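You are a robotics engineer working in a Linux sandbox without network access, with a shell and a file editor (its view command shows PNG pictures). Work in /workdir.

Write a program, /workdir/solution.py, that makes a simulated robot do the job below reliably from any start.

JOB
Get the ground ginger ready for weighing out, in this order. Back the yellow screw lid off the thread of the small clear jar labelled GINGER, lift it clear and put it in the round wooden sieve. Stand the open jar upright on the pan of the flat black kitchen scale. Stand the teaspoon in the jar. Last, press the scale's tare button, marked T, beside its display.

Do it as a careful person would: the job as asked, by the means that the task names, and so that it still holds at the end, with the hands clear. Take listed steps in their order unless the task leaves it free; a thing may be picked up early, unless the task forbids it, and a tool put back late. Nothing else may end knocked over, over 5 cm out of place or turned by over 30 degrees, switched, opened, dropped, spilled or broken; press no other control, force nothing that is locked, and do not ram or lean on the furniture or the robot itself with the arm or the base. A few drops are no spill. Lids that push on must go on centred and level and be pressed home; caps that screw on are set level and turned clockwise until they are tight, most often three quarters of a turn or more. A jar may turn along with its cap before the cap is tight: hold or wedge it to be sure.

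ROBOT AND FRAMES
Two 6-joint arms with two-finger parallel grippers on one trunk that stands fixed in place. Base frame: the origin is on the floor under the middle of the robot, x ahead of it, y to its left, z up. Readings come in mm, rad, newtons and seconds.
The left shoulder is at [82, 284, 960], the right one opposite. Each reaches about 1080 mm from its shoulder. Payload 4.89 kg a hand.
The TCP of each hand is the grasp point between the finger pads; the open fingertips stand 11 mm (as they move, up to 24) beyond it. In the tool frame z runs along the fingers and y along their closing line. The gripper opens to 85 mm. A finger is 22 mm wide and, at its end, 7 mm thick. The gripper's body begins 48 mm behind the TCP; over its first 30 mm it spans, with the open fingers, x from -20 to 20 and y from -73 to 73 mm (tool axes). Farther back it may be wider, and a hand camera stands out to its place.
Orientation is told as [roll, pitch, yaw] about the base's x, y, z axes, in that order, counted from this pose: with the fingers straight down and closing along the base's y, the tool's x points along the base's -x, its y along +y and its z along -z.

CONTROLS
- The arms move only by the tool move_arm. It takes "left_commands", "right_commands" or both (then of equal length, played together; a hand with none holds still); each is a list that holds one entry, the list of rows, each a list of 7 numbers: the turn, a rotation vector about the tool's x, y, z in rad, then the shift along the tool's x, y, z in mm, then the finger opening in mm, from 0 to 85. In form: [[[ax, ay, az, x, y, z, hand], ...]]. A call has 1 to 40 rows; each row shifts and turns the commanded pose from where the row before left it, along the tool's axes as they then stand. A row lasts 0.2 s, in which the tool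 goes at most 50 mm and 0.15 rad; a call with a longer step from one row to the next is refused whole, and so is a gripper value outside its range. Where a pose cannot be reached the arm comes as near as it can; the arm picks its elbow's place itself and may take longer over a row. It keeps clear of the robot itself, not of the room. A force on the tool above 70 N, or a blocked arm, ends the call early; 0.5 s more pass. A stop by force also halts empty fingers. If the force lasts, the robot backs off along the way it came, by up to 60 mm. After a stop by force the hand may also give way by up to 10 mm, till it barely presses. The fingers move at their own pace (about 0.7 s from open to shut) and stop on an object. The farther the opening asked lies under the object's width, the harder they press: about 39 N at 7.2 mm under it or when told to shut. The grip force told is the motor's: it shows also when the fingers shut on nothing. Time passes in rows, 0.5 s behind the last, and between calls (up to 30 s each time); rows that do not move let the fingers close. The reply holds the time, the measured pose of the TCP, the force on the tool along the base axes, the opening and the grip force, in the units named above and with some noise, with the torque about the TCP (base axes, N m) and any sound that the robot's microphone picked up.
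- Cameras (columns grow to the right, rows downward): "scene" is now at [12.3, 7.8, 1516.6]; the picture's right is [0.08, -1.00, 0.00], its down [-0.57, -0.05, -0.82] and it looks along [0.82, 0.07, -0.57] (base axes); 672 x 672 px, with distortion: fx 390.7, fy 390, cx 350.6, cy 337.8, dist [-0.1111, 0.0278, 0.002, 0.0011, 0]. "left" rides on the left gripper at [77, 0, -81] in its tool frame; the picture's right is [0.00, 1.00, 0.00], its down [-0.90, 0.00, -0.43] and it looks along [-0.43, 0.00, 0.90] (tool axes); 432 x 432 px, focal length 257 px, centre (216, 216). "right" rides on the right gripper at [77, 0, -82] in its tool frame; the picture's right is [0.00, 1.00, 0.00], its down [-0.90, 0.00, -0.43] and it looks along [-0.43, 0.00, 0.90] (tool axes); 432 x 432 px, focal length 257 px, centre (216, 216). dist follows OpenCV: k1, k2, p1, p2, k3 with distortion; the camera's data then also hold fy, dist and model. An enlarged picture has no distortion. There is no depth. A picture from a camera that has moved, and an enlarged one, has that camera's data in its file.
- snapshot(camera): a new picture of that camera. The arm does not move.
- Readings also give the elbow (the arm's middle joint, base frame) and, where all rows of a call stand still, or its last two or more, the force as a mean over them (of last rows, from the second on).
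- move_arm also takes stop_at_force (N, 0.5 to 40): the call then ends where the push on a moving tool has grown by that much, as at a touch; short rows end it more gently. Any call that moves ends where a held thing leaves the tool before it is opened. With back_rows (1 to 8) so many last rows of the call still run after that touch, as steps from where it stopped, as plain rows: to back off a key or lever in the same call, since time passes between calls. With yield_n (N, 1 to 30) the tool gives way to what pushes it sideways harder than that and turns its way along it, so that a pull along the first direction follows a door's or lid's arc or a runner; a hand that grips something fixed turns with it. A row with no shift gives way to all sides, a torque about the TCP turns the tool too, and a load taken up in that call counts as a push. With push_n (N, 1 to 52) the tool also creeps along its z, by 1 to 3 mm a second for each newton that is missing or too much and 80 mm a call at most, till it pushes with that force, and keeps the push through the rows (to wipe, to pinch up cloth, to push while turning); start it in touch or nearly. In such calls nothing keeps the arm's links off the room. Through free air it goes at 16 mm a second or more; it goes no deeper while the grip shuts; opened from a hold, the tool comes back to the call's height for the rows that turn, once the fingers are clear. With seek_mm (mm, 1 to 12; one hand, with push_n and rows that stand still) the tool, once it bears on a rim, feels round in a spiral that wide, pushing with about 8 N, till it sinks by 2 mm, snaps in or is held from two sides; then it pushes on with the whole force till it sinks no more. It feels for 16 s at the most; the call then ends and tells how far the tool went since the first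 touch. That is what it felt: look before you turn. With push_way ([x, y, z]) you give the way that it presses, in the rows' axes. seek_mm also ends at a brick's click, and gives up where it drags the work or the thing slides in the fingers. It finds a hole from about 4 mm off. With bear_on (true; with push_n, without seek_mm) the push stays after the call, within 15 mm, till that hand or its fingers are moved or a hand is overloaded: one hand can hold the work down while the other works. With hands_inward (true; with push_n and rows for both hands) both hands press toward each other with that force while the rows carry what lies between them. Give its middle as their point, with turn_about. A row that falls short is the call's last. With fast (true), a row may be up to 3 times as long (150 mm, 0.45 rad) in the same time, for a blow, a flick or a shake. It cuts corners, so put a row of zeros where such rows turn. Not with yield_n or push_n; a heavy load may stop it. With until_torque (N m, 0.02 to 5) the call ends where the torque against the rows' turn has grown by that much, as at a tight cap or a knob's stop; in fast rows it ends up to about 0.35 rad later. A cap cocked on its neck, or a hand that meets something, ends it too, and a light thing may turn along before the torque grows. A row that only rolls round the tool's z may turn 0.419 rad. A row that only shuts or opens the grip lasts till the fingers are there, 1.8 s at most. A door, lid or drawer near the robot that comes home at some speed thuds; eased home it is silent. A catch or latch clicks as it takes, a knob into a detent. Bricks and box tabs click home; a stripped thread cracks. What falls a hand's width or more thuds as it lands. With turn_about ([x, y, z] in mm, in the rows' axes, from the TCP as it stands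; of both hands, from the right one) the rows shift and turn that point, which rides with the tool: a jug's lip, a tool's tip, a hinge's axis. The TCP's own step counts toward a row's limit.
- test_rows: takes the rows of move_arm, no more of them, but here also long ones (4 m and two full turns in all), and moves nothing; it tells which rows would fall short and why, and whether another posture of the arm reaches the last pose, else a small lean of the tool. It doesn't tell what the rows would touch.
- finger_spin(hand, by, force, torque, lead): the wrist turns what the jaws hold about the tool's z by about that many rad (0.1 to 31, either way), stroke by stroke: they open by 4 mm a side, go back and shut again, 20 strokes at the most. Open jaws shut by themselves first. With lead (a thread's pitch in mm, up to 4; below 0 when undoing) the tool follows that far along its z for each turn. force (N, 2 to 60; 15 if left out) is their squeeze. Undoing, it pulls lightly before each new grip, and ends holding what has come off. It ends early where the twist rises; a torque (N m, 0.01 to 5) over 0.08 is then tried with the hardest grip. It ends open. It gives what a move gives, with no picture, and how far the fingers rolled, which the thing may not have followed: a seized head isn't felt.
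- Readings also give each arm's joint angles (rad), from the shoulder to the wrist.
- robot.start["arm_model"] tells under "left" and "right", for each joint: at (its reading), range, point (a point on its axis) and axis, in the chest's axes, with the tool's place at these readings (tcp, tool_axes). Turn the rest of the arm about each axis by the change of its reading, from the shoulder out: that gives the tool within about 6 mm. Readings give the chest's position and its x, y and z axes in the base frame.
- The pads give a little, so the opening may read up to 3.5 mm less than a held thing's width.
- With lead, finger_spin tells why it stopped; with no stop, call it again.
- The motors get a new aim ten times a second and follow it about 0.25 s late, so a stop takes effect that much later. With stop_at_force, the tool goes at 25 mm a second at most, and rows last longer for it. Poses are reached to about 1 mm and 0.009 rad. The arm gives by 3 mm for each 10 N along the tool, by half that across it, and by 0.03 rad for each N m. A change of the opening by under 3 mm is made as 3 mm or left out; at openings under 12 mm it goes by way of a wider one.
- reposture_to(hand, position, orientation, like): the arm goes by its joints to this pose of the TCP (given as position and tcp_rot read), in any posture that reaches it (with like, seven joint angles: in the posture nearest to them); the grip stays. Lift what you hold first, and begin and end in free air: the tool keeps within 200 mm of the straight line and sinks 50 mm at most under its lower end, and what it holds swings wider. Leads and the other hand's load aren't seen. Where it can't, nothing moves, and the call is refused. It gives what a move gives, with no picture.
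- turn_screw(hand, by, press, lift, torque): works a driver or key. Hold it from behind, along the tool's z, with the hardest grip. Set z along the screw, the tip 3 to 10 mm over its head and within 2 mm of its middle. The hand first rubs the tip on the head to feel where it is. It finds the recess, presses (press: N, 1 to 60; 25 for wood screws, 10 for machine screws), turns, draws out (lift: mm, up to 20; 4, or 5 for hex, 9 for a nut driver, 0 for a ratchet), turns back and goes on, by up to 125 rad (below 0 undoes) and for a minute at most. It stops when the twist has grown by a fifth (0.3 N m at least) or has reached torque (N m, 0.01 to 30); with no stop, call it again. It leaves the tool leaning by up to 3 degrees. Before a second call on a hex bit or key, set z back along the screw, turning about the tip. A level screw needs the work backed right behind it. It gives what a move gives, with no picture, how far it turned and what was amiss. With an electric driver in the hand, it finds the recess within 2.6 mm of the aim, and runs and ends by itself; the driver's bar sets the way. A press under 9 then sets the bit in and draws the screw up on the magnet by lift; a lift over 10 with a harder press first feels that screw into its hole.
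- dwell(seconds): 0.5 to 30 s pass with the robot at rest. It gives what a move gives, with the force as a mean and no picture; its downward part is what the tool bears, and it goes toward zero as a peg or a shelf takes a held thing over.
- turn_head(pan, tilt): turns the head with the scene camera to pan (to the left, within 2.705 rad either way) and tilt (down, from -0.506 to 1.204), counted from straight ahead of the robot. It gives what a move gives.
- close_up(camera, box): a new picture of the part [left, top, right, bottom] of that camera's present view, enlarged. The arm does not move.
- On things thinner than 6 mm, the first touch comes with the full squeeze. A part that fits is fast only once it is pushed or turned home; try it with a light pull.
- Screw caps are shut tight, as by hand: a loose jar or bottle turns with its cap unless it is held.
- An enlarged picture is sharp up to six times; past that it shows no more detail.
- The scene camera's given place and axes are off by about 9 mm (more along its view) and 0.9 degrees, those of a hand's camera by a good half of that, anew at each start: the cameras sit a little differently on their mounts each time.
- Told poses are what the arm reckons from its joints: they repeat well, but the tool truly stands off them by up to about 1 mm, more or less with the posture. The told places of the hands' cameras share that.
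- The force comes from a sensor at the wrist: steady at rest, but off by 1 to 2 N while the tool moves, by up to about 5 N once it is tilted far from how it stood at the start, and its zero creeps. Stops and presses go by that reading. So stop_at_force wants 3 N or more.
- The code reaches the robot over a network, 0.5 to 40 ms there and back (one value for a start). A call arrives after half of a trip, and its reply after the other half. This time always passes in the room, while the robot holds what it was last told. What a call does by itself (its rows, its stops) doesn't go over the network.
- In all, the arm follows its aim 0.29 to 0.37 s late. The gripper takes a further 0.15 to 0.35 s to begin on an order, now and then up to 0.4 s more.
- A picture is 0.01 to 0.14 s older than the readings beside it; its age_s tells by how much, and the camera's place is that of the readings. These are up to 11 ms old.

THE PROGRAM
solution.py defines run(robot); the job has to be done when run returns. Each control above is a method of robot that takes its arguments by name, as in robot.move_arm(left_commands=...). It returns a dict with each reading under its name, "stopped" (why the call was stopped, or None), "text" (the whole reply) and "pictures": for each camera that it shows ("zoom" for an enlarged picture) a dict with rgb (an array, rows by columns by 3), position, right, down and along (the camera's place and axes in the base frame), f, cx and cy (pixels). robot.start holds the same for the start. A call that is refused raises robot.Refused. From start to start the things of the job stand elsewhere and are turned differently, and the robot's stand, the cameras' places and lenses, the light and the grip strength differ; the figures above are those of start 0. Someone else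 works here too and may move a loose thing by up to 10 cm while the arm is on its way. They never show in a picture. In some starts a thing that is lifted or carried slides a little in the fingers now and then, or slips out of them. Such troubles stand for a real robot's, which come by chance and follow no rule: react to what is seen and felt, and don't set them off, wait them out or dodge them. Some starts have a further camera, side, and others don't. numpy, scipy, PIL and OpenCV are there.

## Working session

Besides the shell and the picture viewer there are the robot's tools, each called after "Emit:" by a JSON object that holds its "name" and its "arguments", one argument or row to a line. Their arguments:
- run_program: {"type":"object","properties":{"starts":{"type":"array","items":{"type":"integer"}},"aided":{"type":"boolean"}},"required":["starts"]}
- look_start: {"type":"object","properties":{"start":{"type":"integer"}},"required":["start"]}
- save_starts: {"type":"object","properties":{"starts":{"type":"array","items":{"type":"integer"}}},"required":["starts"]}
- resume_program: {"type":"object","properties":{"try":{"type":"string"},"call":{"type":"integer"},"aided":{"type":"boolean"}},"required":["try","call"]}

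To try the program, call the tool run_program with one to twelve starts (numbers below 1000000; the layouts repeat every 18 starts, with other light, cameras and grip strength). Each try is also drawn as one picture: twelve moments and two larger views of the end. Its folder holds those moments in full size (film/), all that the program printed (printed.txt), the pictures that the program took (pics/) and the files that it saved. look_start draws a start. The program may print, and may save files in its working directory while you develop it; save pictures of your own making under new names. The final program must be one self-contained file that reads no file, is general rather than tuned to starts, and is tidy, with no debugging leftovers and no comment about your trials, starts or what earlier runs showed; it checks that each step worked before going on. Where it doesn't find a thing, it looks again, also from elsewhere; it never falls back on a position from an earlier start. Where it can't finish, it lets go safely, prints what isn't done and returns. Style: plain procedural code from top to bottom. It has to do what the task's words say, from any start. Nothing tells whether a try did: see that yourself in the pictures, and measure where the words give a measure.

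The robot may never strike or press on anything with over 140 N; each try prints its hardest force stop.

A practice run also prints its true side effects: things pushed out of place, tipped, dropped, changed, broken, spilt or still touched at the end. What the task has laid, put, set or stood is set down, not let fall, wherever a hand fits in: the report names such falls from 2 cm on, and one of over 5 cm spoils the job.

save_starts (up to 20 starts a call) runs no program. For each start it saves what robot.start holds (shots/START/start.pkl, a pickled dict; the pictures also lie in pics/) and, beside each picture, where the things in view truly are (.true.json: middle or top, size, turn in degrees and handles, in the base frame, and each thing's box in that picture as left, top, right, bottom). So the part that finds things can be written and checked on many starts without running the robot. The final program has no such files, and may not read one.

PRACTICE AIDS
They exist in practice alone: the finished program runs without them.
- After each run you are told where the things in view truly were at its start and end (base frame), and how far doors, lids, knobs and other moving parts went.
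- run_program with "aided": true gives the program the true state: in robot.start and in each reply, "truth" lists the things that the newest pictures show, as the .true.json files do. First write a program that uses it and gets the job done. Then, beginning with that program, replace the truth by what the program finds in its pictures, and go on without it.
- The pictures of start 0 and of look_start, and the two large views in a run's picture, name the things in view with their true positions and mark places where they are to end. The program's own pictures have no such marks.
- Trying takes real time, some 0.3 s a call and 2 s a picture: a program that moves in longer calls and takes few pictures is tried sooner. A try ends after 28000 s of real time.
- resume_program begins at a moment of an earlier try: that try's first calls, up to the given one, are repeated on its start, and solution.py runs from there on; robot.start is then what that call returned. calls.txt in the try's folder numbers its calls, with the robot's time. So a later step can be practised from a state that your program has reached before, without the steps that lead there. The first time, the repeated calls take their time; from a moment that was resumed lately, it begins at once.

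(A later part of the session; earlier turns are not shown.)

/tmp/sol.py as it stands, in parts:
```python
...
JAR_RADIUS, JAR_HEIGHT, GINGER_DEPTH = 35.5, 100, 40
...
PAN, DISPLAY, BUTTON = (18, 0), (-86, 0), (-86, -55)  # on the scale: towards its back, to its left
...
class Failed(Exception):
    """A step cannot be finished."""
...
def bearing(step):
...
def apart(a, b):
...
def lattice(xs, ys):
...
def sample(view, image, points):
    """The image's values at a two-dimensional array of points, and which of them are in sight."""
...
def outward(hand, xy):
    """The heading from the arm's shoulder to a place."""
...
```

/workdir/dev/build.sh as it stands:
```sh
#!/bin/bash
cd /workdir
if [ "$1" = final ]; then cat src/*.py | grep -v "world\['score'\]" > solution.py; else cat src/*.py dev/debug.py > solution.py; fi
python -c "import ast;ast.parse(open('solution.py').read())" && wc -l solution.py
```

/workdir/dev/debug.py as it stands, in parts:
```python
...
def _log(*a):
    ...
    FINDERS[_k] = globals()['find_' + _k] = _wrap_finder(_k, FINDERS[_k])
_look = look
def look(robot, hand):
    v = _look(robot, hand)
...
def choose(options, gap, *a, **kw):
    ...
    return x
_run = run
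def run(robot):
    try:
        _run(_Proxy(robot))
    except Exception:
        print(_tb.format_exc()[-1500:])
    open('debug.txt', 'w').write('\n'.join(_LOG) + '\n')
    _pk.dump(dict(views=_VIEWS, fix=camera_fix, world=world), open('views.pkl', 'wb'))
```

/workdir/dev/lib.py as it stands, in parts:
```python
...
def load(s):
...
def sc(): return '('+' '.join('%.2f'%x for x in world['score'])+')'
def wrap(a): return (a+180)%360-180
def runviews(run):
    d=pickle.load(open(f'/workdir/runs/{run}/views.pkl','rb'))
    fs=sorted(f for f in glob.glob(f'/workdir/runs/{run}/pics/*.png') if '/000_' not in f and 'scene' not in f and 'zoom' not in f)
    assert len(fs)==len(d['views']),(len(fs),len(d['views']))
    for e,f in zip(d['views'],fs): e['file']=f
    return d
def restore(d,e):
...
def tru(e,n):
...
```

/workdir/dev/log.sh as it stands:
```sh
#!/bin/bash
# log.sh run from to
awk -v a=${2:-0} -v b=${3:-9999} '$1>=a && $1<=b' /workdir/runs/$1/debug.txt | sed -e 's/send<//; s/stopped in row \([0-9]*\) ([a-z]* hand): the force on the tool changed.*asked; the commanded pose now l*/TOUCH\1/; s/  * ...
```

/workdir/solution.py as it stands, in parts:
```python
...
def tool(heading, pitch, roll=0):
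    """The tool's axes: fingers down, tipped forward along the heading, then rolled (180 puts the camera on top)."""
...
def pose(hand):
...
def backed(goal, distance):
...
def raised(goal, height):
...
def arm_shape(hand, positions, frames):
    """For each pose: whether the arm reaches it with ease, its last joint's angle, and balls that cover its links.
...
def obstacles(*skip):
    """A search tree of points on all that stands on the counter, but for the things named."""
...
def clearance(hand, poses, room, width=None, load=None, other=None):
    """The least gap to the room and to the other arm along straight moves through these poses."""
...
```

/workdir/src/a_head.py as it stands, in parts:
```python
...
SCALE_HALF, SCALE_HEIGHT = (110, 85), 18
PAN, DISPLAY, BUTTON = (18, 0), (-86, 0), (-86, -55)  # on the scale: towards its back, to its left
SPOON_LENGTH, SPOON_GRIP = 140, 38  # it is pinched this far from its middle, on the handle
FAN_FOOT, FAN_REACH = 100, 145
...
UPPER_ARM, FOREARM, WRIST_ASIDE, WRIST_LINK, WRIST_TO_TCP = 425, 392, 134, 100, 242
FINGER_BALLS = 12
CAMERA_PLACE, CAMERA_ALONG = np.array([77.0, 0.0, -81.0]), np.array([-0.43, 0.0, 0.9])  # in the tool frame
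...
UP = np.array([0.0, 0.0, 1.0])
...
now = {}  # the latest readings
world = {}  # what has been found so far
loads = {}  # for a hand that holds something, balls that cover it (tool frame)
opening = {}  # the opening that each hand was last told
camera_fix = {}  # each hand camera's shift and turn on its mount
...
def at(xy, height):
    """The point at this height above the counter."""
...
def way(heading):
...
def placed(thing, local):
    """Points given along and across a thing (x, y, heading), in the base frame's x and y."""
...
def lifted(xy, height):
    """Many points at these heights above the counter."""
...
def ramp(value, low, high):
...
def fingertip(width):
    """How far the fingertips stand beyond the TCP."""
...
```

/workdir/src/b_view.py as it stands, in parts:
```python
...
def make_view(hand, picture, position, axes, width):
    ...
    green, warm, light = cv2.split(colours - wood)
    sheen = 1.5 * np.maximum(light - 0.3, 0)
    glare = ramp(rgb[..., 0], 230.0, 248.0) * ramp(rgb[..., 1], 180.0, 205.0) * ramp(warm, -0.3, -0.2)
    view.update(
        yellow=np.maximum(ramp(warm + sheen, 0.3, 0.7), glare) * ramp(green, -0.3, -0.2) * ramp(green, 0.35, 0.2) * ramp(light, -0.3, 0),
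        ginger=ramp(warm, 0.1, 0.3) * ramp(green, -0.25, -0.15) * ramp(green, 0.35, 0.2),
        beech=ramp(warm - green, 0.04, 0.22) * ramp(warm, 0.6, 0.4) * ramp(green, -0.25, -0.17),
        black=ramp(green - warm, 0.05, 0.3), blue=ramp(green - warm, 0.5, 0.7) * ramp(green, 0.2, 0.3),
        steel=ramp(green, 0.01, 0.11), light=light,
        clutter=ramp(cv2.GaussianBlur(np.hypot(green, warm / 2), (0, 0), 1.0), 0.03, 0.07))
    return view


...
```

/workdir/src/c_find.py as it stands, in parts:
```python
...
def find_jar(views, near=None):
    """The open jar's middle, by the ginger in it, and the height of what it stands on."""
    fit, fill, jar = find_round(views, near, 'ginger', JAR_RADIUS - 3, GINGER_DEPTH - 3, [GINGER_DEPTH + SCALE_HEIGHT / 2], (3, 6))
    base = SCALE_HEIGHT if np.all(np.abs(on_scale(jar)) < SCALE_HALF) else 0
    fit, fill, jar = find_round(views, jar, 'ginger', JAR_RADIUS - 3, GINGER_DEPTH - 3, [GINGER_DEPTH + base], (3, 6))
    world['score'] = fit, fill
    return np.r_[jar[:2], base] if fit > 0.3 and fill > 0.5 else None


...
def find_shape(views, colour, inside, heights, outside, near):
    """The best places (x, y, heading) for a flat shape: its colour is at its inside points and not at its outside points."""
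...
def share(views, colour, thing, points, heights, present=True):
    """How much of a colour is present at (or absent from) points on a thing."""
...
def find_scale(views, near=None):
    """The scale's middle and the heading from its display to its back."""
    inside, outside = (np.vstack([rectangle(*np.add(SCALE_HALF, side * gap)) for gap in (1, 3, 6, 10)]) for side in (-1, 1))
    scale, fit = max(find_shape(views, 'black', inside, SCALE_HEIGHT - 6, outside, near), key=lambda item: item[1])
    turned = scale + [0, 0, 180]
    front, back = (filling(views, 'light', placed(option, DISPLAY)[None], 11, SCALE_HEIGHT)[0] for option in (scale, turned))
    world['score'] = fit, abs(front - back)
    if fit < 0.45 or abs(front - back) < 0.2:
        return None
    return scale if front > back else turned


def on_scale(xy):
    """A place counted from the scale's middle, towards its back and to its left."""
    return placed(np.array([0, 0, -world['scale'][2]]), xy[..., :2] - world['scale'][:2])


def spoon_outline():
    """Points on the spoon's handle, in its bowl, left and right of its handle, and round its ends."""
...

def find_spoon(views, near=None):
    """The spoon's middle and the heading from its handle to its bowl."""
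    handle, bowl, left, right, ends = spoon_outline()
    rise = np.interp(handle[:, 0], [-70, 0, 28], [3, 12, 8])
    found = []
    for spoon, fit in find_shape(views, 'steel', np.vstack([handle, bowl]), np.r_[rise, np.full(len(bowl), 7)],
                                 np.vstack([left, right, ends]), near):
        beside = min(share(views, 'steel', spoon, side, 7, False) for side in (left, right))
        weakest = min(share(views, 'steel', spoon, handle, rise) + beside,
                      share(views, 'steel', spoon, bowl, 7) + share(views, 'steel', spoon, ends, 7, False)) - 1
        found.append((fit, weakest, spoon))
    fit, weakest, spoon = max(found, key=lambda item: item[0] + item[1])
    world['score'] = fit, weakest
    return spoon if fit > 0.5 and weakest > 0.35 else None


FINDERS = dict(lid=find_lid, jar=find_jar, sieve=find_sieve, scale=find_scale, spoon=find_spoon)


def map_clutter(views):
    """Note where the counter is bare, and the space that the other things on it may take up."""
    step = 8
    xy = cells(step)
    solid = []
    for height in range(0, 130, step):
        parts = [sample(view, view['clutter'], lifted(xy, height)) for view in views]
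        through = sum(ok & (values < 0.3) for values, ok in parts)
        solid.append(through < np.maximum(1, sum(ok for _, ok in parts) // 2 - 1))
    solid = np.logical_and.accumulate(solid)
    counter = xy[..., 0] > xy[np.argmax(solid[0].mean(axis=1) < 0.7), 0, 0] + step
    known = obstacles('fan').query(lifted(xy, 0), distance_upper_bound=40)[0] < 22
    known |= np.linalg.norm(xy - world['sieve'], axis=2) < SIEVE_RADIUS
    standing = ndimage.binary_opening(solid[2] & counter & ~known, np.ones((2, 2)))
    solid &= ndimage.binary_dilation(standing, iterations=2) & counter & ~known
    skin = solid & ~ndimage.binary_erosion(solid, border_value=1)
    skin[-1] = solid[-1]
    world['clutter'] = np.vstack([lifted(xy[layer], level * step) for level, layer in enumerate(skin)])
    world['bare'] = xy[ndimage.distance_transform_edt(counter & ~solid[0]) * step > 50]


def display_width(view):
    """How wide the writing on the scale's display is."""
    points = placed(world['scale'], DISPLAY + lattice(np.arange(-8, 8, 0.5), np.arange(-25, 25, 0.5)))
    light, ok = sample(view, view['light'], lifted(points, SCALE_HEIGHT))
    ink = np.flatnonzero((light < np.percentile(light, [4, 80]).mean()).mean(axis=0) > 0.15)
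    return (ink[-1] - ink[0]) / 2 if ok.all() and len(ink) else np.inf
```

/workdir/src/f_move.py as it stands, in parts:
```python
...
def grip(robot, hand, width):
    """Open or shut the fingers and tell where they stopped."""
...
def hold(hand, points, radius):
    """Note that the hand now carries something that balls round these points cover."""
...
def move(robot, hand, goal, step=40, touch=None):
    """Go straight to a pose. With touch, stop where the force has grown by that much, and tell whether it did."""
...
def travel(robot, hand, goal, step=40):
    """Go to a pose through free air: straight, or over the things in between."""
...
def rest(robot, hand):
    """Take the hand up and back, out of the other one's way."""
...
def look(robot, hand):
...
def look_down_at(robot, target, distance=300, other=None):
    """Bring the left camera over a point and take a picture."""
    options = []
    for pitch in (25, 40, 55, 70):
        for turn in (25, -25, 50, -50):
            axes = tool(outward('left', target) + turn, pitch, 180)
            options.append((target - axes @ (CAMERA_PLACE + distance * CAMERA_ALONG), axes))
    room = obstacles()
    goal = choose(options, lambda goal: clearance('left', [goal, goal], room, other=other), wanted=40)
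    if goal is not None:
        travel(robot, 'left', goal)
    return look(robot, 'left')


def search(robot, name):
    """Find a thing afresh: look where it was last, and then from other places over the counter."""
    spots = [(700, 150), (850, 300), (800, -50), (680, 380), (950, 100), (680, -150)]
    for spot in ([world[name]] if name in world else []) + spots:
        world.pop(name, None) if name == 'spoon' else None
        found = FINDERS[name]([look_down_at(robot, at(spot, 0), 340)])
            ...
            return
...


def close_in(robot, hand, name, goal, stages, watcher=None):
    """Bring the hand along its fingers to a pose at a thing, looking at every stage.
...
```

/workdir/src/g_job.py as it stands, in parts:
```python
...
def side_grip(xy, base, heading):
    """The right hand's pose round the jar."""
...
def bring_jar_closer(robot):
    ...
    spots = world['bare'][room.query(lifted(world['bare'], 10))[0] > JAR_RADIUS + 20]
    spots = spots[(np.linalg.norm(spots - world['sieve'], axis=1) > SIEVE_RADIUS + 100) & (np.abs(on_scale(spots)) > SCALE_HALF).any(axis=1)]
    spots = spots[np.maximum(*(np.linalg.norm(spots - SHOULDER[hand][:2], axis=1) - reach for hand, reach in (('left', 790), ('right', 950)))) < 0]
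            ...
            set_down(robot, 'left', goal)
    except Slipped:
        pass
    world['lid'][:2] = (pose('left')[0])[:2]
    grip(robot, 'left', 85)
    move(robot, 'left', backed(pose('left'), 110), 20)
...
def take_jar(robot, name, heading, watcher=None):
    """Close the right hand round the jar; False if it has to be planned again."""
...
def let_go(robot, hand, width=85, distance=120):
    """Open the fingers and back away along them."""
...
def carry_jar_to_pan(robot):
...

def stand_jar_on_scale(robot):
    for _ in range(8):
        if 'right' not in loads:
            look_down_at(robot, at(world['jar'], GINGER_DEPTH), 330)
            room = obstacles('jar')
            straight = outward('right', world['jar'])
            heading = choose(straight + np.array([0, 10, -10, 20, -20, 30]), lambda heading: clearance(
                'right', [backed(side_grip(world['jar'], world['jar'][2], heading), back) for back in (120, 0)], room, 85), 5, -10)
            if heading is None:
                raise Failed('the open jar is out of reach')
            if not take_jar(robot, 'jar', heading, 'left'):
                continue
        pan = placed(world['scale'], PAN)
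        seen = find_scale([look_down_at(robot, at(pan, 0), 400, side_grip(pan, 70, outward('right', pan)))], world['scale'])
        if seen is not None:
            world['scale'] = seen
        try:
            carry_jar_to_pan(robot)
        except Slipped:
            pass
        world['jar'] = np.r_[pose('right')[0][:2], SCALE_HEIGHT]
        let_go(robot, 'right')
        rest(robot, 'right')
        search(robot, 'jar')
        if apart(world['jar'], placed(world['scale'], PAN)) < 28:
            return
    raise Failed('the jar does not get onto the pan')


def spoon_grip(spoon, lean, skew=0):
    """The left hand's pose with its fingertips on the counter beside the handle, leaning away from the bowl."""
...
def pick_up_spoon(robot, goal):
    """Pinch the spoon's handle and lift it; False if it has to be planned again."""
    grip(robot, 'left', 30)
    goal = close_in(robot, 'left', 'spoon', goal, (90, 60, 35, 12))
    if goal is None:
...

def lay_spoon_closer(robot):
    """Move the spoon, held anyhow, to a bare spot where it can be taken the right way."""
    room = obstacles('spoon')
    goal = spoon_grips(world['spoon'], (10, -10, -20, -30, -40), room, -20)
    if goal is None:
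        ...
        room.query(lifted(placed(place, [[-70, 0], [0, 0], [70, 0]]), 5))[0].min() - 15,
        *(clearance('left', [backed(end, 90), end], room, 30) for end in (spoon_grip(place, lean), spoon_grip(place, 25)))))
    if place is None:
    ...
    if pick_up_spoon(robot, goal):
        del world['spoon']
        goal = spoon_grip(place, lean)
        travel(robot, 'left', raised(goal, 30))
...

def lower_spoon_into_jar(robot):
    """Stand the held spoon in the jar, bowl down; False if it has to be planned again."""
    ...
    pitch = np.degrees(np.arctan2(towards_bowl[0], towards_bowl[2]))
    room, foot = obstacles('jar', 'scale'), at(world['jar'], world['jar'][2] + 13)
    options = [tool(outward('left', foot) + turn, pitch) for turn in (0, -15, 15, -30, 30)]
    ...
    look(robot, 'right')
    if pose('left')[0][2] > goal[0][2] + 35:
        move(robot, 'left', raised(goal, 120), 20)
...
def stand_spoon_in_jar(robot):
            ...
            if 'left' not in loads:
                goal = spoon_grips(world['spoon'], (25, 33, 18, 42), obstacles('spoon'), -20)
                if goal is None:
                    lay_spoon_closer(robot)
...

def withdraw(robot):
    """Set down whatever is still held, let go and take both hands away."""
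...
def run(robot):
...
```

View /workdir/dev/t.png

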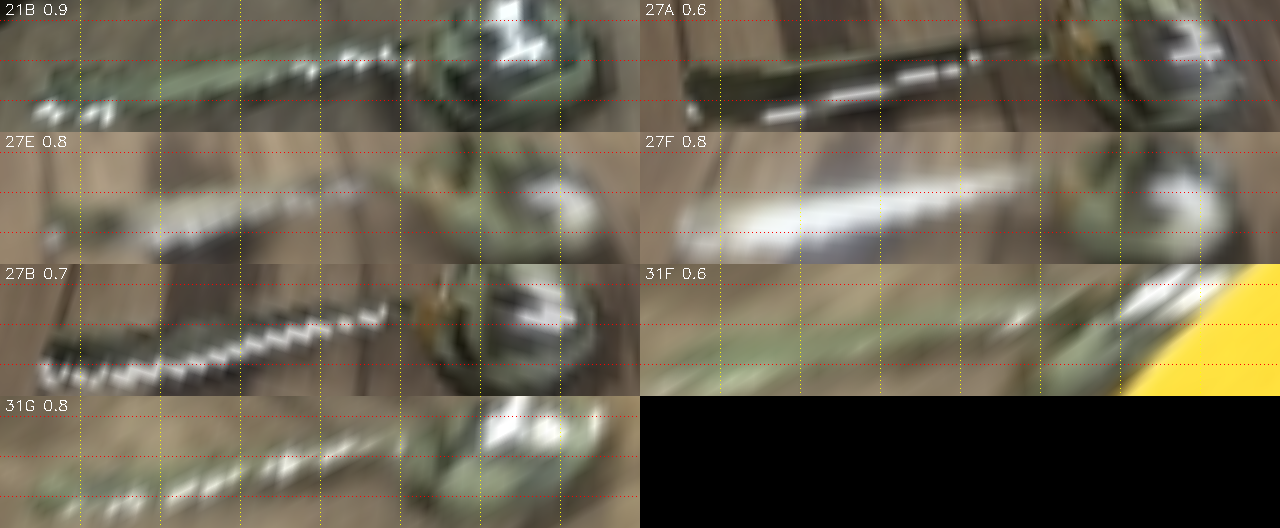

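```bash
cd /workdir; python - <<'E'
import re
def sub(f,a,b,n=1):
    s=open(f).read(); assert a in s,(f,a); open(f,'w').write(s.replace(a,b) if n==0 else s.replace(a,b,n))
sub('src/a_head.py',"SPOON_LENGTH, SPOON_GRIP = 140, 38  # it is pinched this far from its middle, on the handle","SPOON_TIP, SPOON_PINCH, SPOON_NECK = 70, -13, 5  # along the spoon from its middle, towards the bowl")
sub('src/b_view.py',"steel=ramp(green, 0.01, 0.11), light=light,","steel=ramp(green, 0.01, 0.11), shine=ramp(green, 0.01, 0.11) * np.maximum(ramp(light, -0.5, -0.2), ramp(warm, -0.17, -0.1)), light=light,")
f='src/c_find.py'; s=open(f).read()
a=s.index('def find_spoon'); b=s.index('FINDERS =')
s=s[:a]+'''def find_spoon(views, near=None):
    """The spoon's middle and the heading from its handle to its bowl: against the wood, or else against something dark."""
    handle, bowl, left, right, ends = spoon_outline()
    rise = np.interp(handle[:, 0], [-45, 20], [1.5, 13])
    for colour, base in (('steel', 0), ('shine', 0), ('shine', SCALE_HEIGHT)):
        found = []
        for spoon, fit in find_shape(views, colour, np.vstack([handle, bowl]), base + np.r_[rise, np.full(len(bowl), 8)],
                                     np.vstack([left, right, ends]), near):
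            beside = min(share(views, colour, spoon, side, base + 7, False) for side in (left, right))
            weakest = min(share(views, colour, spoon, handle, base + rise) + beside,
                          share(views, colour, spoon, bowl, base + 8) + share(views, colour, spoon, ends, base + 8, False)) - 1
            found.append((fit, weakest, spoon))
        fit, weakest, spoon = max(found, key=lambda item: item[0] + item[1])
        world['score'] = fit, weakest
        if fit > 0.5 and weakest > 0.35 and base == floor_under(spoon):
            return spoon
    return None


'''+s[b:]
s=s.replace('''    base = SCALE_HEIGHT if np.all(np.abs(on_scale(jar)) < SCALE_HALF) else 0
''','''    base = floor_under(jar)
''')
s=s.replace('''def on_scale(xy):
    """A place counted from the scale's middle, towards its back and to its left."""
    return placed(np.array([0, 0, -world['scale'][2]]), xy[..., :2] - world['scale'][:2])
''','''def floor_under(xy):
    """The height of what a thing at this place stands on: the scale or the counter."""
    local = placed(np.array([0, 0, -world['scale'][2]]), xy[..., :2] - world['scale'][:2])
    return SCALE_HEIGHT * np.all(np.abs(local) < SCALE_HALF, axis=-1)
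''')
s=s.replace('''    world['score'] = fit, abs(front - back)
    if fit < 0.45 or abs(front - back) < 0.2:
        return None
    return scale if front > back else turned
''','''    world['score'] = fit, abs(front - back)
    if near is not None:
        front, back = (way(option[2]) @ way(near[2]) for option in (scale, turned))
    if fit < 0.45 or abs(front - back) < 0.2:
        return None
    return scale if front > back else turned
''')
s=s.replace("    world['bare'] =","    world['edge'] = xy[counter][:, 0].min()\n    world['bare'] =")
open(f,'w').write(s)
f='src/g_job.py'
sub(f,"(np.abs(on_scale(spots)) > SCALE_HALF).any(axis=1)","(floor_under(spots) == 0)",0)
s=open(f).read()
a=s.index('def spoon_grip('); b=s.index('def lay_spoon_closer')
s=s[:a]+'''def spoon_grip(spoon, along, lean, skew=0):
    """The left hand's pose with its fingertips down beside the handle, leaning away from the bowl."""
    axes = tool(spoon[2] + 180 + skew, -lean)
    tips = at(placed(spoon, [along, 0]), floor_under(spoon) + FINGER_HALF * abs(axes[2, 0]))
    return tips - axes[:, 2] * fingertip(30), axes


def spoon_grips(along, leans):
    room = obstacles('spoon', *(['scale'] if floor_under(world['spoon']) else []))
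    return choose([spoon_grip(world['spoon'], along, lean, skew) for skew in (0, 12, -12) for lean in leans],
                  lambda goal: clearance('left', [backed(goal, 90), goal, raised(goal, 40)], room, 30), wanted=8, least=-20)


def pick_up_spoon(robot, goal):
    """Pinch the spoon's handle and lift it; False if it has to be planned again."""
    grip(robot, 'left', 30)
    goal = close_in(robot, 'left', 'spoon', goal, (90, 60, 35, 12))
    if goal is None:
        return False
    move(robot, 'left', raised(goal, -5), 2, touch=4)
    if not 2.5 < grip(robot, 'left', 0) < 13:
        let_go(robot, 'left', 30, 90)
        search(robot, 'spoon')
        return False
    position, axes = pose('left')
    spoon = world.pop('spoon')
    towards_bowl = np.cross(UP, axes[:, 1])[:2]
    middle = position[:2] + towards_bowl * ((spoon[:2] - position[:2]) @ towards_bowl)
    hold('left', lifted(middle + np.linspace(-58, 58, 11)[:, None] * towards_bowl, floor_under(spoon) + 8), 12)
    move(robot, 'left', raised(pose('left'), 40), 10)
    return True


'''+s[b:]
s=s.replace("goal = spoon_grips(world['spoon'], (10, -10, -20, -30, -40), room, -20)","goal = spoon_grips(SPOON_NECK, (0, 15, -15, 25, -25, -35, -45))")
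s=s.replace("(spoon_grip(place, lean), spoon_grip(place, 25))","(spoon_grip(place, SPOON_NECK, lean), spoon_grip(place, SPOON_PINCH, 25))")
s=s.replace("        del world['spoon']\n        goal = spoon_grip(place, lean)","        goal = spoon_grip(place, SPOON_NECK, lean)")
s=s.replace("""                goal = spoon_grips(world['spoon'], (25, 33, 18, 42), obstacles('spoon'), -20)
                if goal is None:""","""                goal = spoon_grips(SPOON_PINCH, (25, 32, 18))
                if goal is None or placed(world['spoon'], [SPOON_PINCH, 0])[0] < world['edge']:""")
s=s.replace("                del world['spoon']\n","")
s=s.replace("at(world['jar'], world['jar'][2] + 13)","at(world['jar'], world['jar'][2] + 24)")
s=s.replace("""    if pose('left')[0][2] > goal[0][2] + 35:""","""    if pose('left')[0][2] > goal[0][2] + 25:""")
s=s.replace("""    grip(robot, 'left', 30)
    let_go(robot, 'left', 60, 100)""","""    let_go(robot, 'left', 24, 100)""")
s=s.replace("""        except Slipped:
            world['spoon'] = np.r_[pose('left')[0][:2], 0]
""","""        except Slipped:
            grip(robot, 'left', 85)
            world['spoon'] = np.r_[pose('left')[0][:2], 0]
""")
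open(f,'w').write(s)
sub('src/a_head.py',"FINGER_BALLS = 12","FINGER_HALF, FINGER_BALLS = 11, 12")
sub('src/f_move.py',"""    room = obstacles()
    goal = choose(options, lambda goal: clearance('left', [goal, goal]""","""    rolls = arm_shape('left', *map(np.array, zip(pose('left'), *options)))[1]
    options = [options[i] for i in np.argsort(np.abs(rolls[1:] - rolls[0]) > 180, kind='stable')]
    room = obstacles()
    goal = choose(options, lambda goal: clearance('left', [goal, goal]""")
s=open('dev/debug.py').read()
s=s.replace("_run = run\n","""_run = run
RESUME = None
#RESUME#
def _resume(robot):
    d = _pk.load(open('/workdir/runs/%s/views.pkl' % RESUME[0], 'rb')) if len(RESUME) < 4 else RESUME[3]
    e = [v for v in d['views'] if v['n'] <= RESUME[1]][-1]
    world.update(clutter=d['world']['clutter'], bare=d['world']['bare'], edge=d['world'].get('edge', 570)); world.update(e['world']); world['counter'] = d['world']['counter']
    camera_fix.update(d['fix']); loads.update(e['loads'])
    for h in opening: opening[h] = 0 if h in loads else round(now[h + '_width'])
""")
s=s.replace("    try:\n        _run(","""    if RESUME:
        globals()['survey'] = _resume
        for k in RESUME[2]: globals()[k] = lambda robot: None
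    try:
        _run(""")
open('dev/debug.py','w').write(s)
E
cat > dev/resume.py <<'E'
import sys,pickle,base64,zlib,subprocess,numpy as np
run,call,*skip=sys.argv[1:]
subprocess.run('dev/build.sh')
d=pickle.load(open(f'runs/{run}/views.pkl','rb')); e=[v for v in d['views'] if v['n']<=int(call)][-1]
d=dict(views=[{k:e[k] for k in('n','world','loads')}],fix=d['fix'],world=d['world'])
blob=base64.b64encode(zlib.compress(pickle.dumps(d)))
s=open('solution.py').read().replace('#RESUME#',f"import base64, zlib\nRESUME = ({run!r}, {call}, {skip!r}, _pk.loads(zlib.decompress(base64.b64decode({blob!r}))))")
open('solution.py','w').write(s)
E
cat > dev/t7.py <<'E'
from lib import *
d=runviews('011_start19')
for e in d['views']:
    if e['n']<78: continue
    v=restore(d,e); t=tru(e,'spoon'); c=np.array(t['centre'][:2]); x=find_spoon([v]); print(e['n'],None if x is None else np.r_[x[:2]-c,wrap(x[2]-t['yaw'])],sc())
E
python dev/t7.py; python dev/resume.py 011_start19 76 unscrew_lid lay_lid_in_sieve stand_jar_on_scale; sed -n 76p runs/011_start19/calls.txt
```

```text
79 [ 0.1 -1.1  0.1] (0.89 0.85)
81 [ 0.1 -1.5  1.6] (0.90 0.86)
83 [1.6 1.2 1.5] (0.90 0.86)
85 [ 0.9 -0.   1.3] (0.92 0.89)
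92 [ 0.7  1.8 -0.2] (0.93 0.90)
94 [-0.1 -0.3  0.2] (0.89 0.84)
96 [0.8 0.5 0.8] (0.89 0.85)
98 [ 0.4  0.1 -0.5] (0.91 0.89)
100 [1.1 1.9 1.1] (0.89 0.85)
108 None (0.41 0.17)
110 None (0.42 0.02)
112 None (0.47 -0.03)
114 None (0.49 -0.02)
116 None (0.43 -0.01)
118 None (0.42 0.27)
120 None (0.54 0.18)
1224 solution.py
76 136.4 s snapshot
```

Emit:
{"name": "resume_program", "arguments": {
  "try": "011_start19",
  "call": 76,
  "aided": true
}}

```text
start 19: the program ran to its end; ended at 196 s after 36 calls; force stops 0; side effects: none; picture: runs/012_start19/film.png
truly, at the start (base frame, mm): ginger jar middle [800.0, 111.0, 950.0], turned -102.0 degrees; screw lid of the ginger jar middle [800.0, 111.0, 996.0], turned -102.0 degrees; drum sieve middle [894.0, 320.0, 931.0], turned 6.0 degrees; kitchen scale pan top [768.0, -50.0, 918.0], turned -90.0 degrees; teaspoon middle [671.0, 130.0, 907.0], turned -116.0 degrees; kitchen scale tare button middle [664.0, -105.0, 919.0], slid to -0.0 (shut 0.0, open 2.0); sponge middle [650.0, 330.0, 916.0]
truly, at the end (base frame, mm): ginger jar middle [768.0, -50.0, 968.0], turned -110.0 degrees; screw lid of the ginger jar middle [895.0, 319.0, 923.0], turned 154.0 degrees; drum sieve middle [894.0, 320.0, 931.0], turned 6.0 degrees; kitchen scale pan top [768.0, -50.0, 918.0], turned -90.0 degrees; teaspoon middle [780.0, -54.0, 990.0], turned 156.0 degrees; kitchen scale tare button middle [664.0, -105.0, 919.0], slid to -0.0 (shut 0.0, open 2.0); sponge middle [650.0, 330.0, 916.0]; mug middle [680.0, -330.0, 947.0], turned -160.0 degrees; batch card middle [650.0, 520.0, 901.0], turned -88.0 degrees; rubber stamp middle [820.0, 470.0, 939.0], turned -80.0 degrees; kitchen scale middle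 [750.0, -50.0, 909.0], turned -90.0 degrees; ink pad middle [634.0, 710.0, 906.0], turned 0.0 degrees
truly, parts that move: kitchen scale tare button slides from 0 (shut) to 2 (open) mm: -0 at the start, -0 to 1.6 on the way, -0 at the end; desk fan vanes turns from 0 (shut) to 180 (open) degrees: 0 at the start, 0 to 0 on the way, 0 at the end; top drawer slides from 0 (shut) to 455 (open) mm: 0 at the start, 0 to 0 on the way, 0 at the end; left cupboard door turns from 0 (shut) to 108 (open) degrees: 0 at the start, 0 to 0 on the way, 0 at the end
Done: find the things.
Done: unscrew the lid.
Done: put the lid in the sieve.
Done: stand the jar on the scale.
Done: stand the spoon in the jar.
display 46.5 28.5
Done: press the tare button.
```

```bash
cd /workdir; dev/log.sh 012_start19 8; python dev/tile.py dev/t.png 5 360 $(ls runs/012_start19/pics/*.png | tail -10)
```

```text
 8 150.2 L move<close_in [683.1 154.9 936.7] F [-0.1 1.4 1. ] w 30.4 
 9 152.3 find spoon left [671.3 129.1 244.9] 0.89 0.85 true [671.0, 130.0, 907.0] tilt 0 err 1.0
 10 152.3 L move<pick_up_spoon [681.6 150.8 925.5] F [0.2 0.9 1.4] w 30.4 TOUCH9i
 11 155.3 L grip<pick_up_spoon [681.9 150.7 926.2] F [0.4 0.4 2.5] w 7.3 
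 12 156.7 L move<pick_up_spoon [681.6 151. 965. ] F [-0.5 1.3 0. ] w 7.3 
 12 158.2 choose travel<lower_spoon_into_jar<stand_spoon_in_jar n 2 last 29 max 29
 13 158.2 L move<travel [681.4 150.9 1050.8] F [0.2 1.2 0.3] w 7.3 
 14 159.5 L move<travel [754.1 -38.5 1157.3] F [-1.1 1.9 0. ] w 7.3 
 16 163.6 find jar right None 0.23 0.42 true [768.0, -50.0, 968.0] tilt 0
 17 163.6 L move<lower_spoon_into_jar [753.8 -40.2 1036.3] F [-1.6 1.7 0.3] w 7.3 
 20 169.3 L grip<let_go [753.8 -40.2 1036.3] F [-1.5 1.9 0.4] w 24.1 
 21 170.8 L move<let_go [678. 9.6 1078.2] F [-2.1 1.7 0. ] w 24.1 
 24 172.8 L move<travel [736.5 -44.4 1154. ] F [-0.9 0.5 -0.3] w 24.1 
 26 178.0 L move<travel [560.2 380.3 1201.7] F [-0.5 0.3 -0.9] w 24.1 
 27 181.1 R grip<press_tare [522. -300.4 1201.3] F [-1.5 0.3 2.5] w 0.0 
 28 183.0 R move<travel [603.5 -136.6 1035.3] F [-0.4 -0.3 1.2] w 0.0 
 29 185.1 find scale right [751.6 -48.6 359.9] 0.75 0.33 true [750.0, -50.0, 909.0] tilt 0 err 2.1
 31 185.1 R move<press_tare [659.9 -106.4 956.5] F [-0.8 0. 1.1] w 0.0 
 32 187.5 R move<press_tare [659.8 -106.3 944.6] F [-0.3 -0.1 3.2] w 0.0 TOUCH12 heard: click
 33 190.5 R move<press_tare [661.3 -106.3 956.3] F [-0.7 -0.2 0.3] w 0.0 
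 34 191.6 R move<press_tare [603.8 -136.2 1035.4] F [-0.5 -0.1 0.5] w 0.0 
 36 193.5 R move<travel [519.8 -300.2 1200. ] F [-1.7 0.4 1.6] w 0.0 
```

View /workdir/dev/t.png

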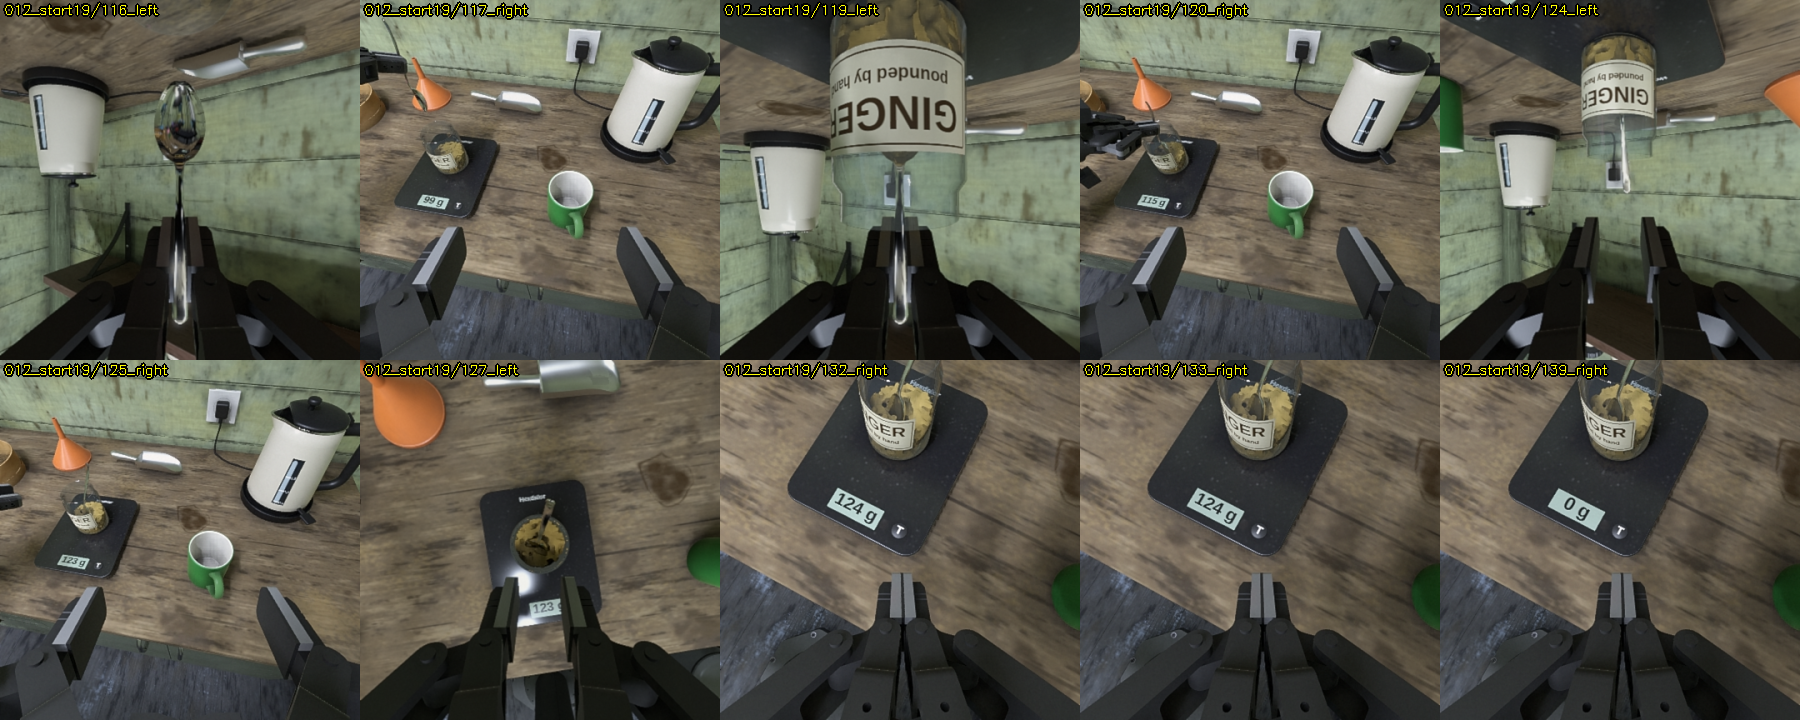

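```bash
cd /workdir; cat > dev/ed.py <<'E'
def sub(f,a,b,n=1):
    f='/workdir/'+f
    s=open(f).read(); assert a in s,(f,a); open(f,'w').write(s.replace(a,b) if n==0 else s.replace(a,b,n))
def between(f,a,b,new):
    f='/workdir/'+f
    s=open(f).read(); i=s.index(a); j=s.index(b,i) if b else len(s); open(f,'w').write(s[:i]+new+s[j:])
E
python - <<'E'
import sys; sys.path.insert(0,'dev')
from ed import *
between('src/c_find.py','def display_width',None,'''def display_points():
    return lifted(placed(world['scale'], DISPLAY + lattice(np.arange(-8, 8, 0.5), np.arange(-25, 25, 0.5))), SCALE_HEIGHT)


def writing_width(view):
    """How wide the writing on the scale's display is."""
    light, ok = sample(view, view['light'], display_points())
    ink = np.flatnonzero((light < np.percentile(light, [4, 80]).mean()).mean(axis=0) > 0.15)
    return (ink[-1] - ink[0]) / 2 if ok.all() and len(ink) else np.inf


def likeness(before, after, points):
    """How alike two views are at these points: 1 where nothing has changed."""
    x = np.corrcoef(*(sample(view, view['light'], points)[0].ravel() for view in (before, after)))[0, 1]
    world['score'] = x,
    return x


''')
between('src/g_job.py','def lower_spoon_into_jar','def withdraw','''def lower_spoon_into_jar(robot, before):
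    """Stand the held spoon in the jar, bowl down; False if it has to be planned again."""
    ends = loads['left'][[0, -1], :3]
    towards_bowl = (ends[1] - ends[0]) / np.linalg.norm(ends[1] - ends[0])
    tip = ends[1] + 12 * towards_bowl
    pitch = np.degrees(np.arctan2(towards_bowl[0], towards_bowl[2]))
    room, foot = obstacles('jar', 'scale'), at(world['jar'], world['jar'][2] + 22)
    options = [tool(outward('left', foot) + turn, pitch) for turn in (0, -15, 15, -30, 30)]
    goal = choose([(foot - axes @ tip, axes) for axes in options],
                  lambda goal: clearance('left', [raised(goal, 115), goal, backed(goal, 100)], room, 30))
    if goal is None:
        raise Failed('the spoon cannot be brought over the jar')
    travel(robot, 'left', raised(goal, 115))
    look(robot, 'left')
    across = np.outer(np.arange(-50, 51, 2), way(bearing(foot - before['place']) + 90))
    if likeness(before, look(robot, 'right'), foot + across[:, None] + np.outer(np.arange(-22, 40, 2), UP)) < 0.7:
        return False
    move(robot, 'left', goal, touch=4)
    if pose('left')[0][2] > goal[0][2] + 25:
        move(robot, 'left', raised(goal, 115), 20)
        return False
    let_go(robot, 'left', 24, 100)
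    return True


def stand_spoon_in_jar(robot):
    before = look(robot, 'right')
    for _ in range(10):
        try:
            if 'left' not in loads:
                goal = spoon_grips(SPOON_PINCH, (25, 32, 18))
                if goal is None or placed(world['spoon'], [SPOON_PINCH, 0])[0] < world['edge']:
                    lay_spoon_closer(robot)
                    continue
                if not pick_up_spoon(robot, goal):
                    continue
            if not lower_spoon_into_jar(robot, before):
                stand_jar_on_scale(robot)
                before = look(robot, 'right')
                continue
        except Slipped:
            pass
        lost_at = pose('left')[0]
        grip(robot, 'left', 85)
        view = look_down_at(robot, at(world['jar'], GINGER_DEPTH), 300)
        if find_spoon([view], world['jar']) is None and likeness(before, look(robot, 'right'), display_points()) < 0.8:
            return
        search(robot, 'spoon', lost_at)
    raise Failed('the spoon does not get into the jar')


def press_tare(robot):
    rest(robot, 'left')
    grip(robot, 'right', 0)
    for attempt in range(6):
        button, room = placed(world['scale'], BUTTON), obstacles('scale')
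        options = [tool(outward('right', button) + turn, pitch, 180) for pitch in (35, 45) for turn in (0, -15, 15, 30)]
        goal = choose([(at(button, SCALE_HEIGHT + 3) - axes @ [-9, 0, 23], axes) for axes in options],
                      lambda goal: clearance('right', [backed(goal, 110), goal], room, 1))
        if goal is None:
            raise Failed('the tare button is out of reach')
        goal = close_in(robot, 'right', 'scale', goal, (110,))
        if goal is None:
            continue
        move(robot, 'right', raised(goal, 12), 20)
        move(robot, 'right', raised(goal, -10), 1.5, touch=6 + attempt)
        move(robot, 'right', raised(goal, 12), 10)
        move(robot, 'right', backed(goal, 110), 20)
        if writing_width(look(robot, 'right')) < 33:
            return
    raise Failed('the display does not show 0 g')


''')
between('src/g_job.py','def stand_jar_on_scale','def spoon_grip(','''def stand_jar_on_scale(robot):
    for _ in range(8):
        if 'right' not in loads:
            search(robot, 'jar')
            if apart(world['jar'], placed(world['scale'], PAN)) < 28:
                return
            look_down_at(robot, at(world['jar'], GINGER_DEPTH), 330)
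            room = obstacles('jar')
            straight = outward('right', world['jar'])
            heading = choose(straight + np.array([0, 10, -10, 20, -20, 30]), lambda heading: clearance(
                'right', [backed(side_grip(world['jar'], world['jar'][2], heading), back) for back in (120, 0)], room, 85), 5, -10)
            if heading is None:
                raise Failed('the open jar is out of reach')
            if not take_jar(robot, 'jar', heading, 'left'):
                continue
        pan = placed(world['scale'], PAN)
        seen = find_scale([look_down_at(robot, at(pan, 0), 400, side_grip(pan, 70, outward('right', pan)))], world['scale'])
        if seen is not None:
            world['scale'] = seen
        try:
            carry_jar_to_pan(robot)
        except Slipped:
            pass
        world['jar'] = np.r_[pose('right')[0][:2], SCALE_HEIGHT]
        let_go(robot, 'right')
        rest(robot, 'right')
    raise Failed('the jar does not get onto the pan')


''')
between('src/f_move.py','def search','def close_in','''def search(robot, name, last=None):
    """Find a thing afresh: look where it was last, and then from other places over the counter."""
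    last = world.get(name) if last is None else last
    spots = [(640, 150), (850, 300), (800, -50), (620, 380), (950, 100), (600, -100), (540, 150)]
    for spot in spots if last is None else [last] + spots:
        found = FINDERS[name]([look_down_at(robot, at(spot, 0), 340)])
        if found is not None:
            world[name] = found
            return
    raise Failed(f'the {name} is not to be seen')


''')
sub('dev/debug.py','_look = look\n','''_like = likeness
def likeness(*a):
    x = _like(*a); _log('   likeness %.2f' % x); return x
_ww = writing_width
def writing_width(*a):
    x = _ww(*a); _log('   writing %.1f' % x); return x
_look = look
''')
E
dev/build.sh
```

```text
1241 solution.py
```

Emit:
{"name": "run_program", "arguments": {
  "starts": [8,23,25,30],
  "aided": true
}}

```text
start 8: the program ran to its end; ended at 65 s after 65 calls; force stops 0; side effects: none; picture: runs/013_start8/film.png
truly, at the start (base frame, mm): ginger jar middle [850.0, 324.0, 950.0], turned 172.0 degrees; screw lid of the ginger jar middle [850.0, 324.0, 996.0], turned 172.0 degrees; drum sieve middle [1026.0, 302.0, 931.0], turned 5.0 degrees; kitchen scale pan top [768.0, -100.0, 918.0], turned -90.0 degrees; teaspoon middle [768.0, 91.0, 907.0], turned -86.0 degrees; kitchen scale tare button middle [664.0, -155.0, 919.0], slid to -0.0 (shut 0.0, open 2.0); sponge middle [650.0, 280.0, 916.0]
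truly, at the end (base frame, mm): ginger jar middle [850.0, 324.0, 950.0], turned 172.0 degrees; screw lid of the ginger jar middle [850.0, 324.0, 996.0], turned 172.0 degrees; drum sieve middle [1026.0, 302.0, 931.0], turned 5.0 degrees; kitchen scale pan top [768.0, -100.0, 918.0], turned -90.0 degrees; teaspoon middle [768.0, 91.0, 907.0], turned -86.0 degrees; kitchen scale tare button middle [664.0, -155.0, 919.0], slid to -0.0 (shut 0.0, open 2.0); sponge middle [650.0, 280.0, 916.0]; mug middle [680.0, -380.0, 947.0], turned -160.0 degrees; batch card middle [650.0, 470.0, 901.0], turned -88.0 degrees; rubber stamp middle [820.0, 420.0, 939.0], turned -80.0 degrees; ink pad middle [634.0, 660.0, 906.0], turned 0.0 degrees; kitchen scale middle [750.0, -100.0, 909.0], turned -90.0 degrees; desk fan vanes middle [915.0, 613.0, 1165.0], turned to 0.0 degrees (shut 0.0, open 180.0); lid of the ink pad middle [706.0, 660.0, 905.0], turned to 180.0 degrees (shut 0.0, open 180.0)
truly, parts that move: kitchen scale tare button slides from 0 (shut) to 2 (open) mm: -0 at the start, -0 to -0 on the way, -0 at the end; desk fan vanes turns from 0 (shut) to 180 (open) degrees: 0 at the start, 0 to 0 on the way, 0 at the end; desk fan speed dial turns from 0 (shut) to 120 (open) degrees: 0 at the start, 0 to 0 on the way, 0 at the end; lid of the ink pad turns from 0 (shut) to 180 (open) degrees: 180 at the start, 180 to 180 on the way, 180 at the end
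Done: find the things.
Not done: unscrew the lid, put the lid in the sieve, stand the jar on the scale, stand the spoon in the jar, press the tare button (the jar could not be taken hold of).

start 23: the program ran to its end; ended at 82 s after 74 calls; force stops 0; side effects: none; picture: runs/013_start23/film.png
truly, at the start (base frame, mm): ginger jar middle [832.0, 81.0, 950.0], turned -123.0 degrees; screw lid of the ginger jar middle [832.0, 81.0, 996.0], turned -123.0 degrees; drum sieve middle [930.0, 230.0, 931.0], turned 0.0 degrees; kitchen scale pan top [768.0, -150.0, 918.0], turned -90.0 degrees; teaspoon middle [617.0, 27.0, 907.0], turned 121.0 degrees; phone stand middle [-1518.0, 1534.0, 895.0], turned -173.0 degrees; kitchen scale tare button middle [664.0, -205.0, 919.0], slid to -0.0 (shut 0.0, open 2.0); sponge middle [650.0, 230.0, 916.0]; batch card middle [650.0, 420.0, 901.0], turned -88.0 degrees
truly, at the end (base frame, mm): ginger jar middle [832.0, 81.0, 950.0], turned -123.0 degrees; screw lid of the ginger jar middle [832.0, 81.0, 996.0], turned -123.0 degrees; drum sieve middle [930.0, 230.0, 931.0], turned 0.0 degrees; kitchen scale pan top [768.0, -150.0, 918.0], turned -90.0 degrees; teaspoon middle [617.0, 27.0, 907.0], turned 121.0 degrees; phone stand middle [-1518.0, 1534.0, 895.0], turned -173.0 degrees; kitchen scale tare button middle [664.0, -205.0, 919.0], slid to -0.0 (shut 0.0, open 2.0); batch card middle [650.0, 420.0, 901.0], turned -88.0 degrees; sponge middle [650.0, 230.0, 916.0]; mug middle [680.0, -430.0, 947.0], turned -160.0 degrees; rubber stamp middle [820.0, 370.0, 939.0], turned -80.0 degrees; ink pad middle [634.0, 610.0, 906.0], turned 0.0 degrees; kitchen scale middle [750.0, -150.0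, 909.0], turned -90.0 degrees; lid of the ink pad middle [706.0, 610.0, 905.0], turned to 180.0 degrees (shut 0.0, open 180.0); desk fan vanes middle [915.0, 563.0, 1165.0], turned to 0.0 degrees (shut 0.0, open 180.0)
truly, parts that move: kitchen scale tare button slides from 0 (shut) to 2 (open) mm: -0 at the start, -0 to -0 on the way, -0 at the end; desk fan vanes turns from 0 (shut) to 180 (open) degrees: 0 at the start, 0 to 0 on the way, 0 at the end; lid of the ink pad turns from 0 (shut) to 180 (open) degrees: 180 at the start, 180 to 180 on the way, 180 at the end; desk fan speed dial turns from 0 (shut) to 120 (open) degrees: 0 at the start, 0 to 0 on the way, 0 at the end
Done: find the things.
Not done: unscrew the lid, put the lid in the sieve, stand the jar on the scale, stand the spoon in the jar, press the tare button (the jar could not be taken hold of).

start 25: the program ran to its end; ended at 79 s after 73 calls; force stops 0; side effects: none; picture: runs/013_start25/film.png
truly, at the start (base frame, mm): ginger jar middle [819.0, 314.0, 950.0], turned 15.0 degrees; screw lid of the ginger jar middle [819.0, 314.0, 996.0], turned 15.0 degrees; drum sieve middle [980.0, 330.0, 931.0], turned 0.0 degrees; kitchen scale pan top [818.0, -50.0, 918.0], turned -90.0 degrees; teaspoon middle [858.0, 101.0, 907.0], turned 175.0 degrees; phone stand middle [-1492.0, 1845.0, 895.0], turned -151.0 degrees; kitchen scale tare button middle [714.0, -105.0, 919.0], slid to -0.0 (shut 0.0, open 2.0)
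truly, at the end (base frame, mm): ginger jar middle [819.0, 314.0, 950.0], turned 15.0 degrees; screw lid of the ginger jar middle [819.0, 314.0, 996.0], turned 15.0 degrees; drum sieve middle [980.0, 330.0, 931.0], turned 0.0 degrees; kitchen scale pan top [818.0, -50.0, 918.0], turned -90.0 degrees; teaspoon middle [858.0, 101.0, 907.0], turned 175.0 degrees; phone stand middle [-1492.0, 1845.0, 895.0], turned -151.0 degrees; kitchen scale tare button middle [714.0, -105.0, 919.0], slid to -0.0 (shut 0.0, open 2.0); sponge middle [700.0, 330.0, 916.0]; mug middle [730.0, -330.0, 947.0], turned -160.0 degrees; batch card middle [700.0, 520.0, 901.0], turned -88.0 degrees; rubber stamp middle [870.0, 470.0, 939.0], turned -80.0 degrees
truly, parts that move: kitchen scale tare button slides from 0 (shut) to 2 (open) mm: -0 at the start, -0 to -0 on the way, -0 at the end; desk fan vanes turns from 0 (shut) to 180 (open) degrees: 0 at the start, 0 to 0 on the way, 0 at the end; desk fan speed dial turns from 0 (shut) to 120 (open) degrees: 0 at the start, 0 to 0 on the way, 0 at the end
Done: find the things.
Not done: unscrew the lid, put the lid in the sieve, stand the jar on the scale, stand the spoon in the jar, press the tare button (the jar could not be taken hold of).

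start 30: the program ran to its end; ended at 81 s after 73 calls; force stops 0; side effects: none; picture: runs/013_start30/film.png
truly, at the start (base frame, mm): ginger jar middle [870.0, 86.0, 950.0], turned 180.0 degrees; screw lid of the ginger jar middle [870.0, 86.0, 996.0], turned 180.0 degrees; drum sieve middle [1030.0, 278.0, 931.0], turned 169.0 degrees; kitchen scale pan top [818.0, -100.0, 918.0], turned -90.0 degrees; teaspoon middle [721.0, 163.0, 907.0], turned 16.0 degrees; phone stand middle [-1441.0, 1659.0, 895.0], turned 108.0 degrees; kitchen scale tare button middle [714.0, -155.0, 919.0], slid to -0.0 (shut 0.0, open 2.0); sponge middle [700.0, 280.0, 916.0]
truly, at the end (base frame, mm): ginger jar middle [870.0, 86.0, 950.0], turned 180.0 degrees; screw lid of the ginger jar middle [870.0, 86.0, 996.0], turned 180.0 degrees; drum sieve middle [1030.0, 278.0, 931.0], turned 169.0 degrees; kitchen scale pan top [818.0, -100.0, 918.0], turned -90.0 degrees; teaspoon middle [721.0, 163.0, 907.0], turned 16.0 degrees; phone stand middle [-1441.0, 1659.0, 895.0], turned 108.0 degrees; kitchen scale tare button middle [714.0, -155.0, 919.0], slid to -0.0 (shut 0.0, open 2.0); sponge middle [700.0, 280.0, 916.0]; batch card middle [700.0, 470.0, 901.0], turned -88.0 degrees; mug middle [730.0, -380.0, 947.0], turned -160.0 degrees; rubber stamp middle [870.0, 420.0, 939.0], turned -80.0 degrees; ink pad middle [684.0, 660.0, 906.0], turned 0.0 degrees; kitchen scale middle [800.0, -100.0, 909.0], turned -90.0 degrees
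truly, parts that move: kitchen scale tare button slides from 0 (shut) to 2 (open) mm: -0 at the start, -0 to -0 on the way, -0 at the end; desk fan vanes turns from 0 (shut) to 180 (open) degrees: 0 at the start, 0 to 0 on the way, 0 at the end; desk fan speed dial turns from 0 (shut) to 120 (open) degrees: 0 at the start, 0 to 0 on the way, 0 at the end
Done: find the things.
Not done: unscrew the lid, put the lid in the sieve, stand the jar on the scale, stand the spoon in the jar, press the tare button (the jar could not be taken hold of).
```

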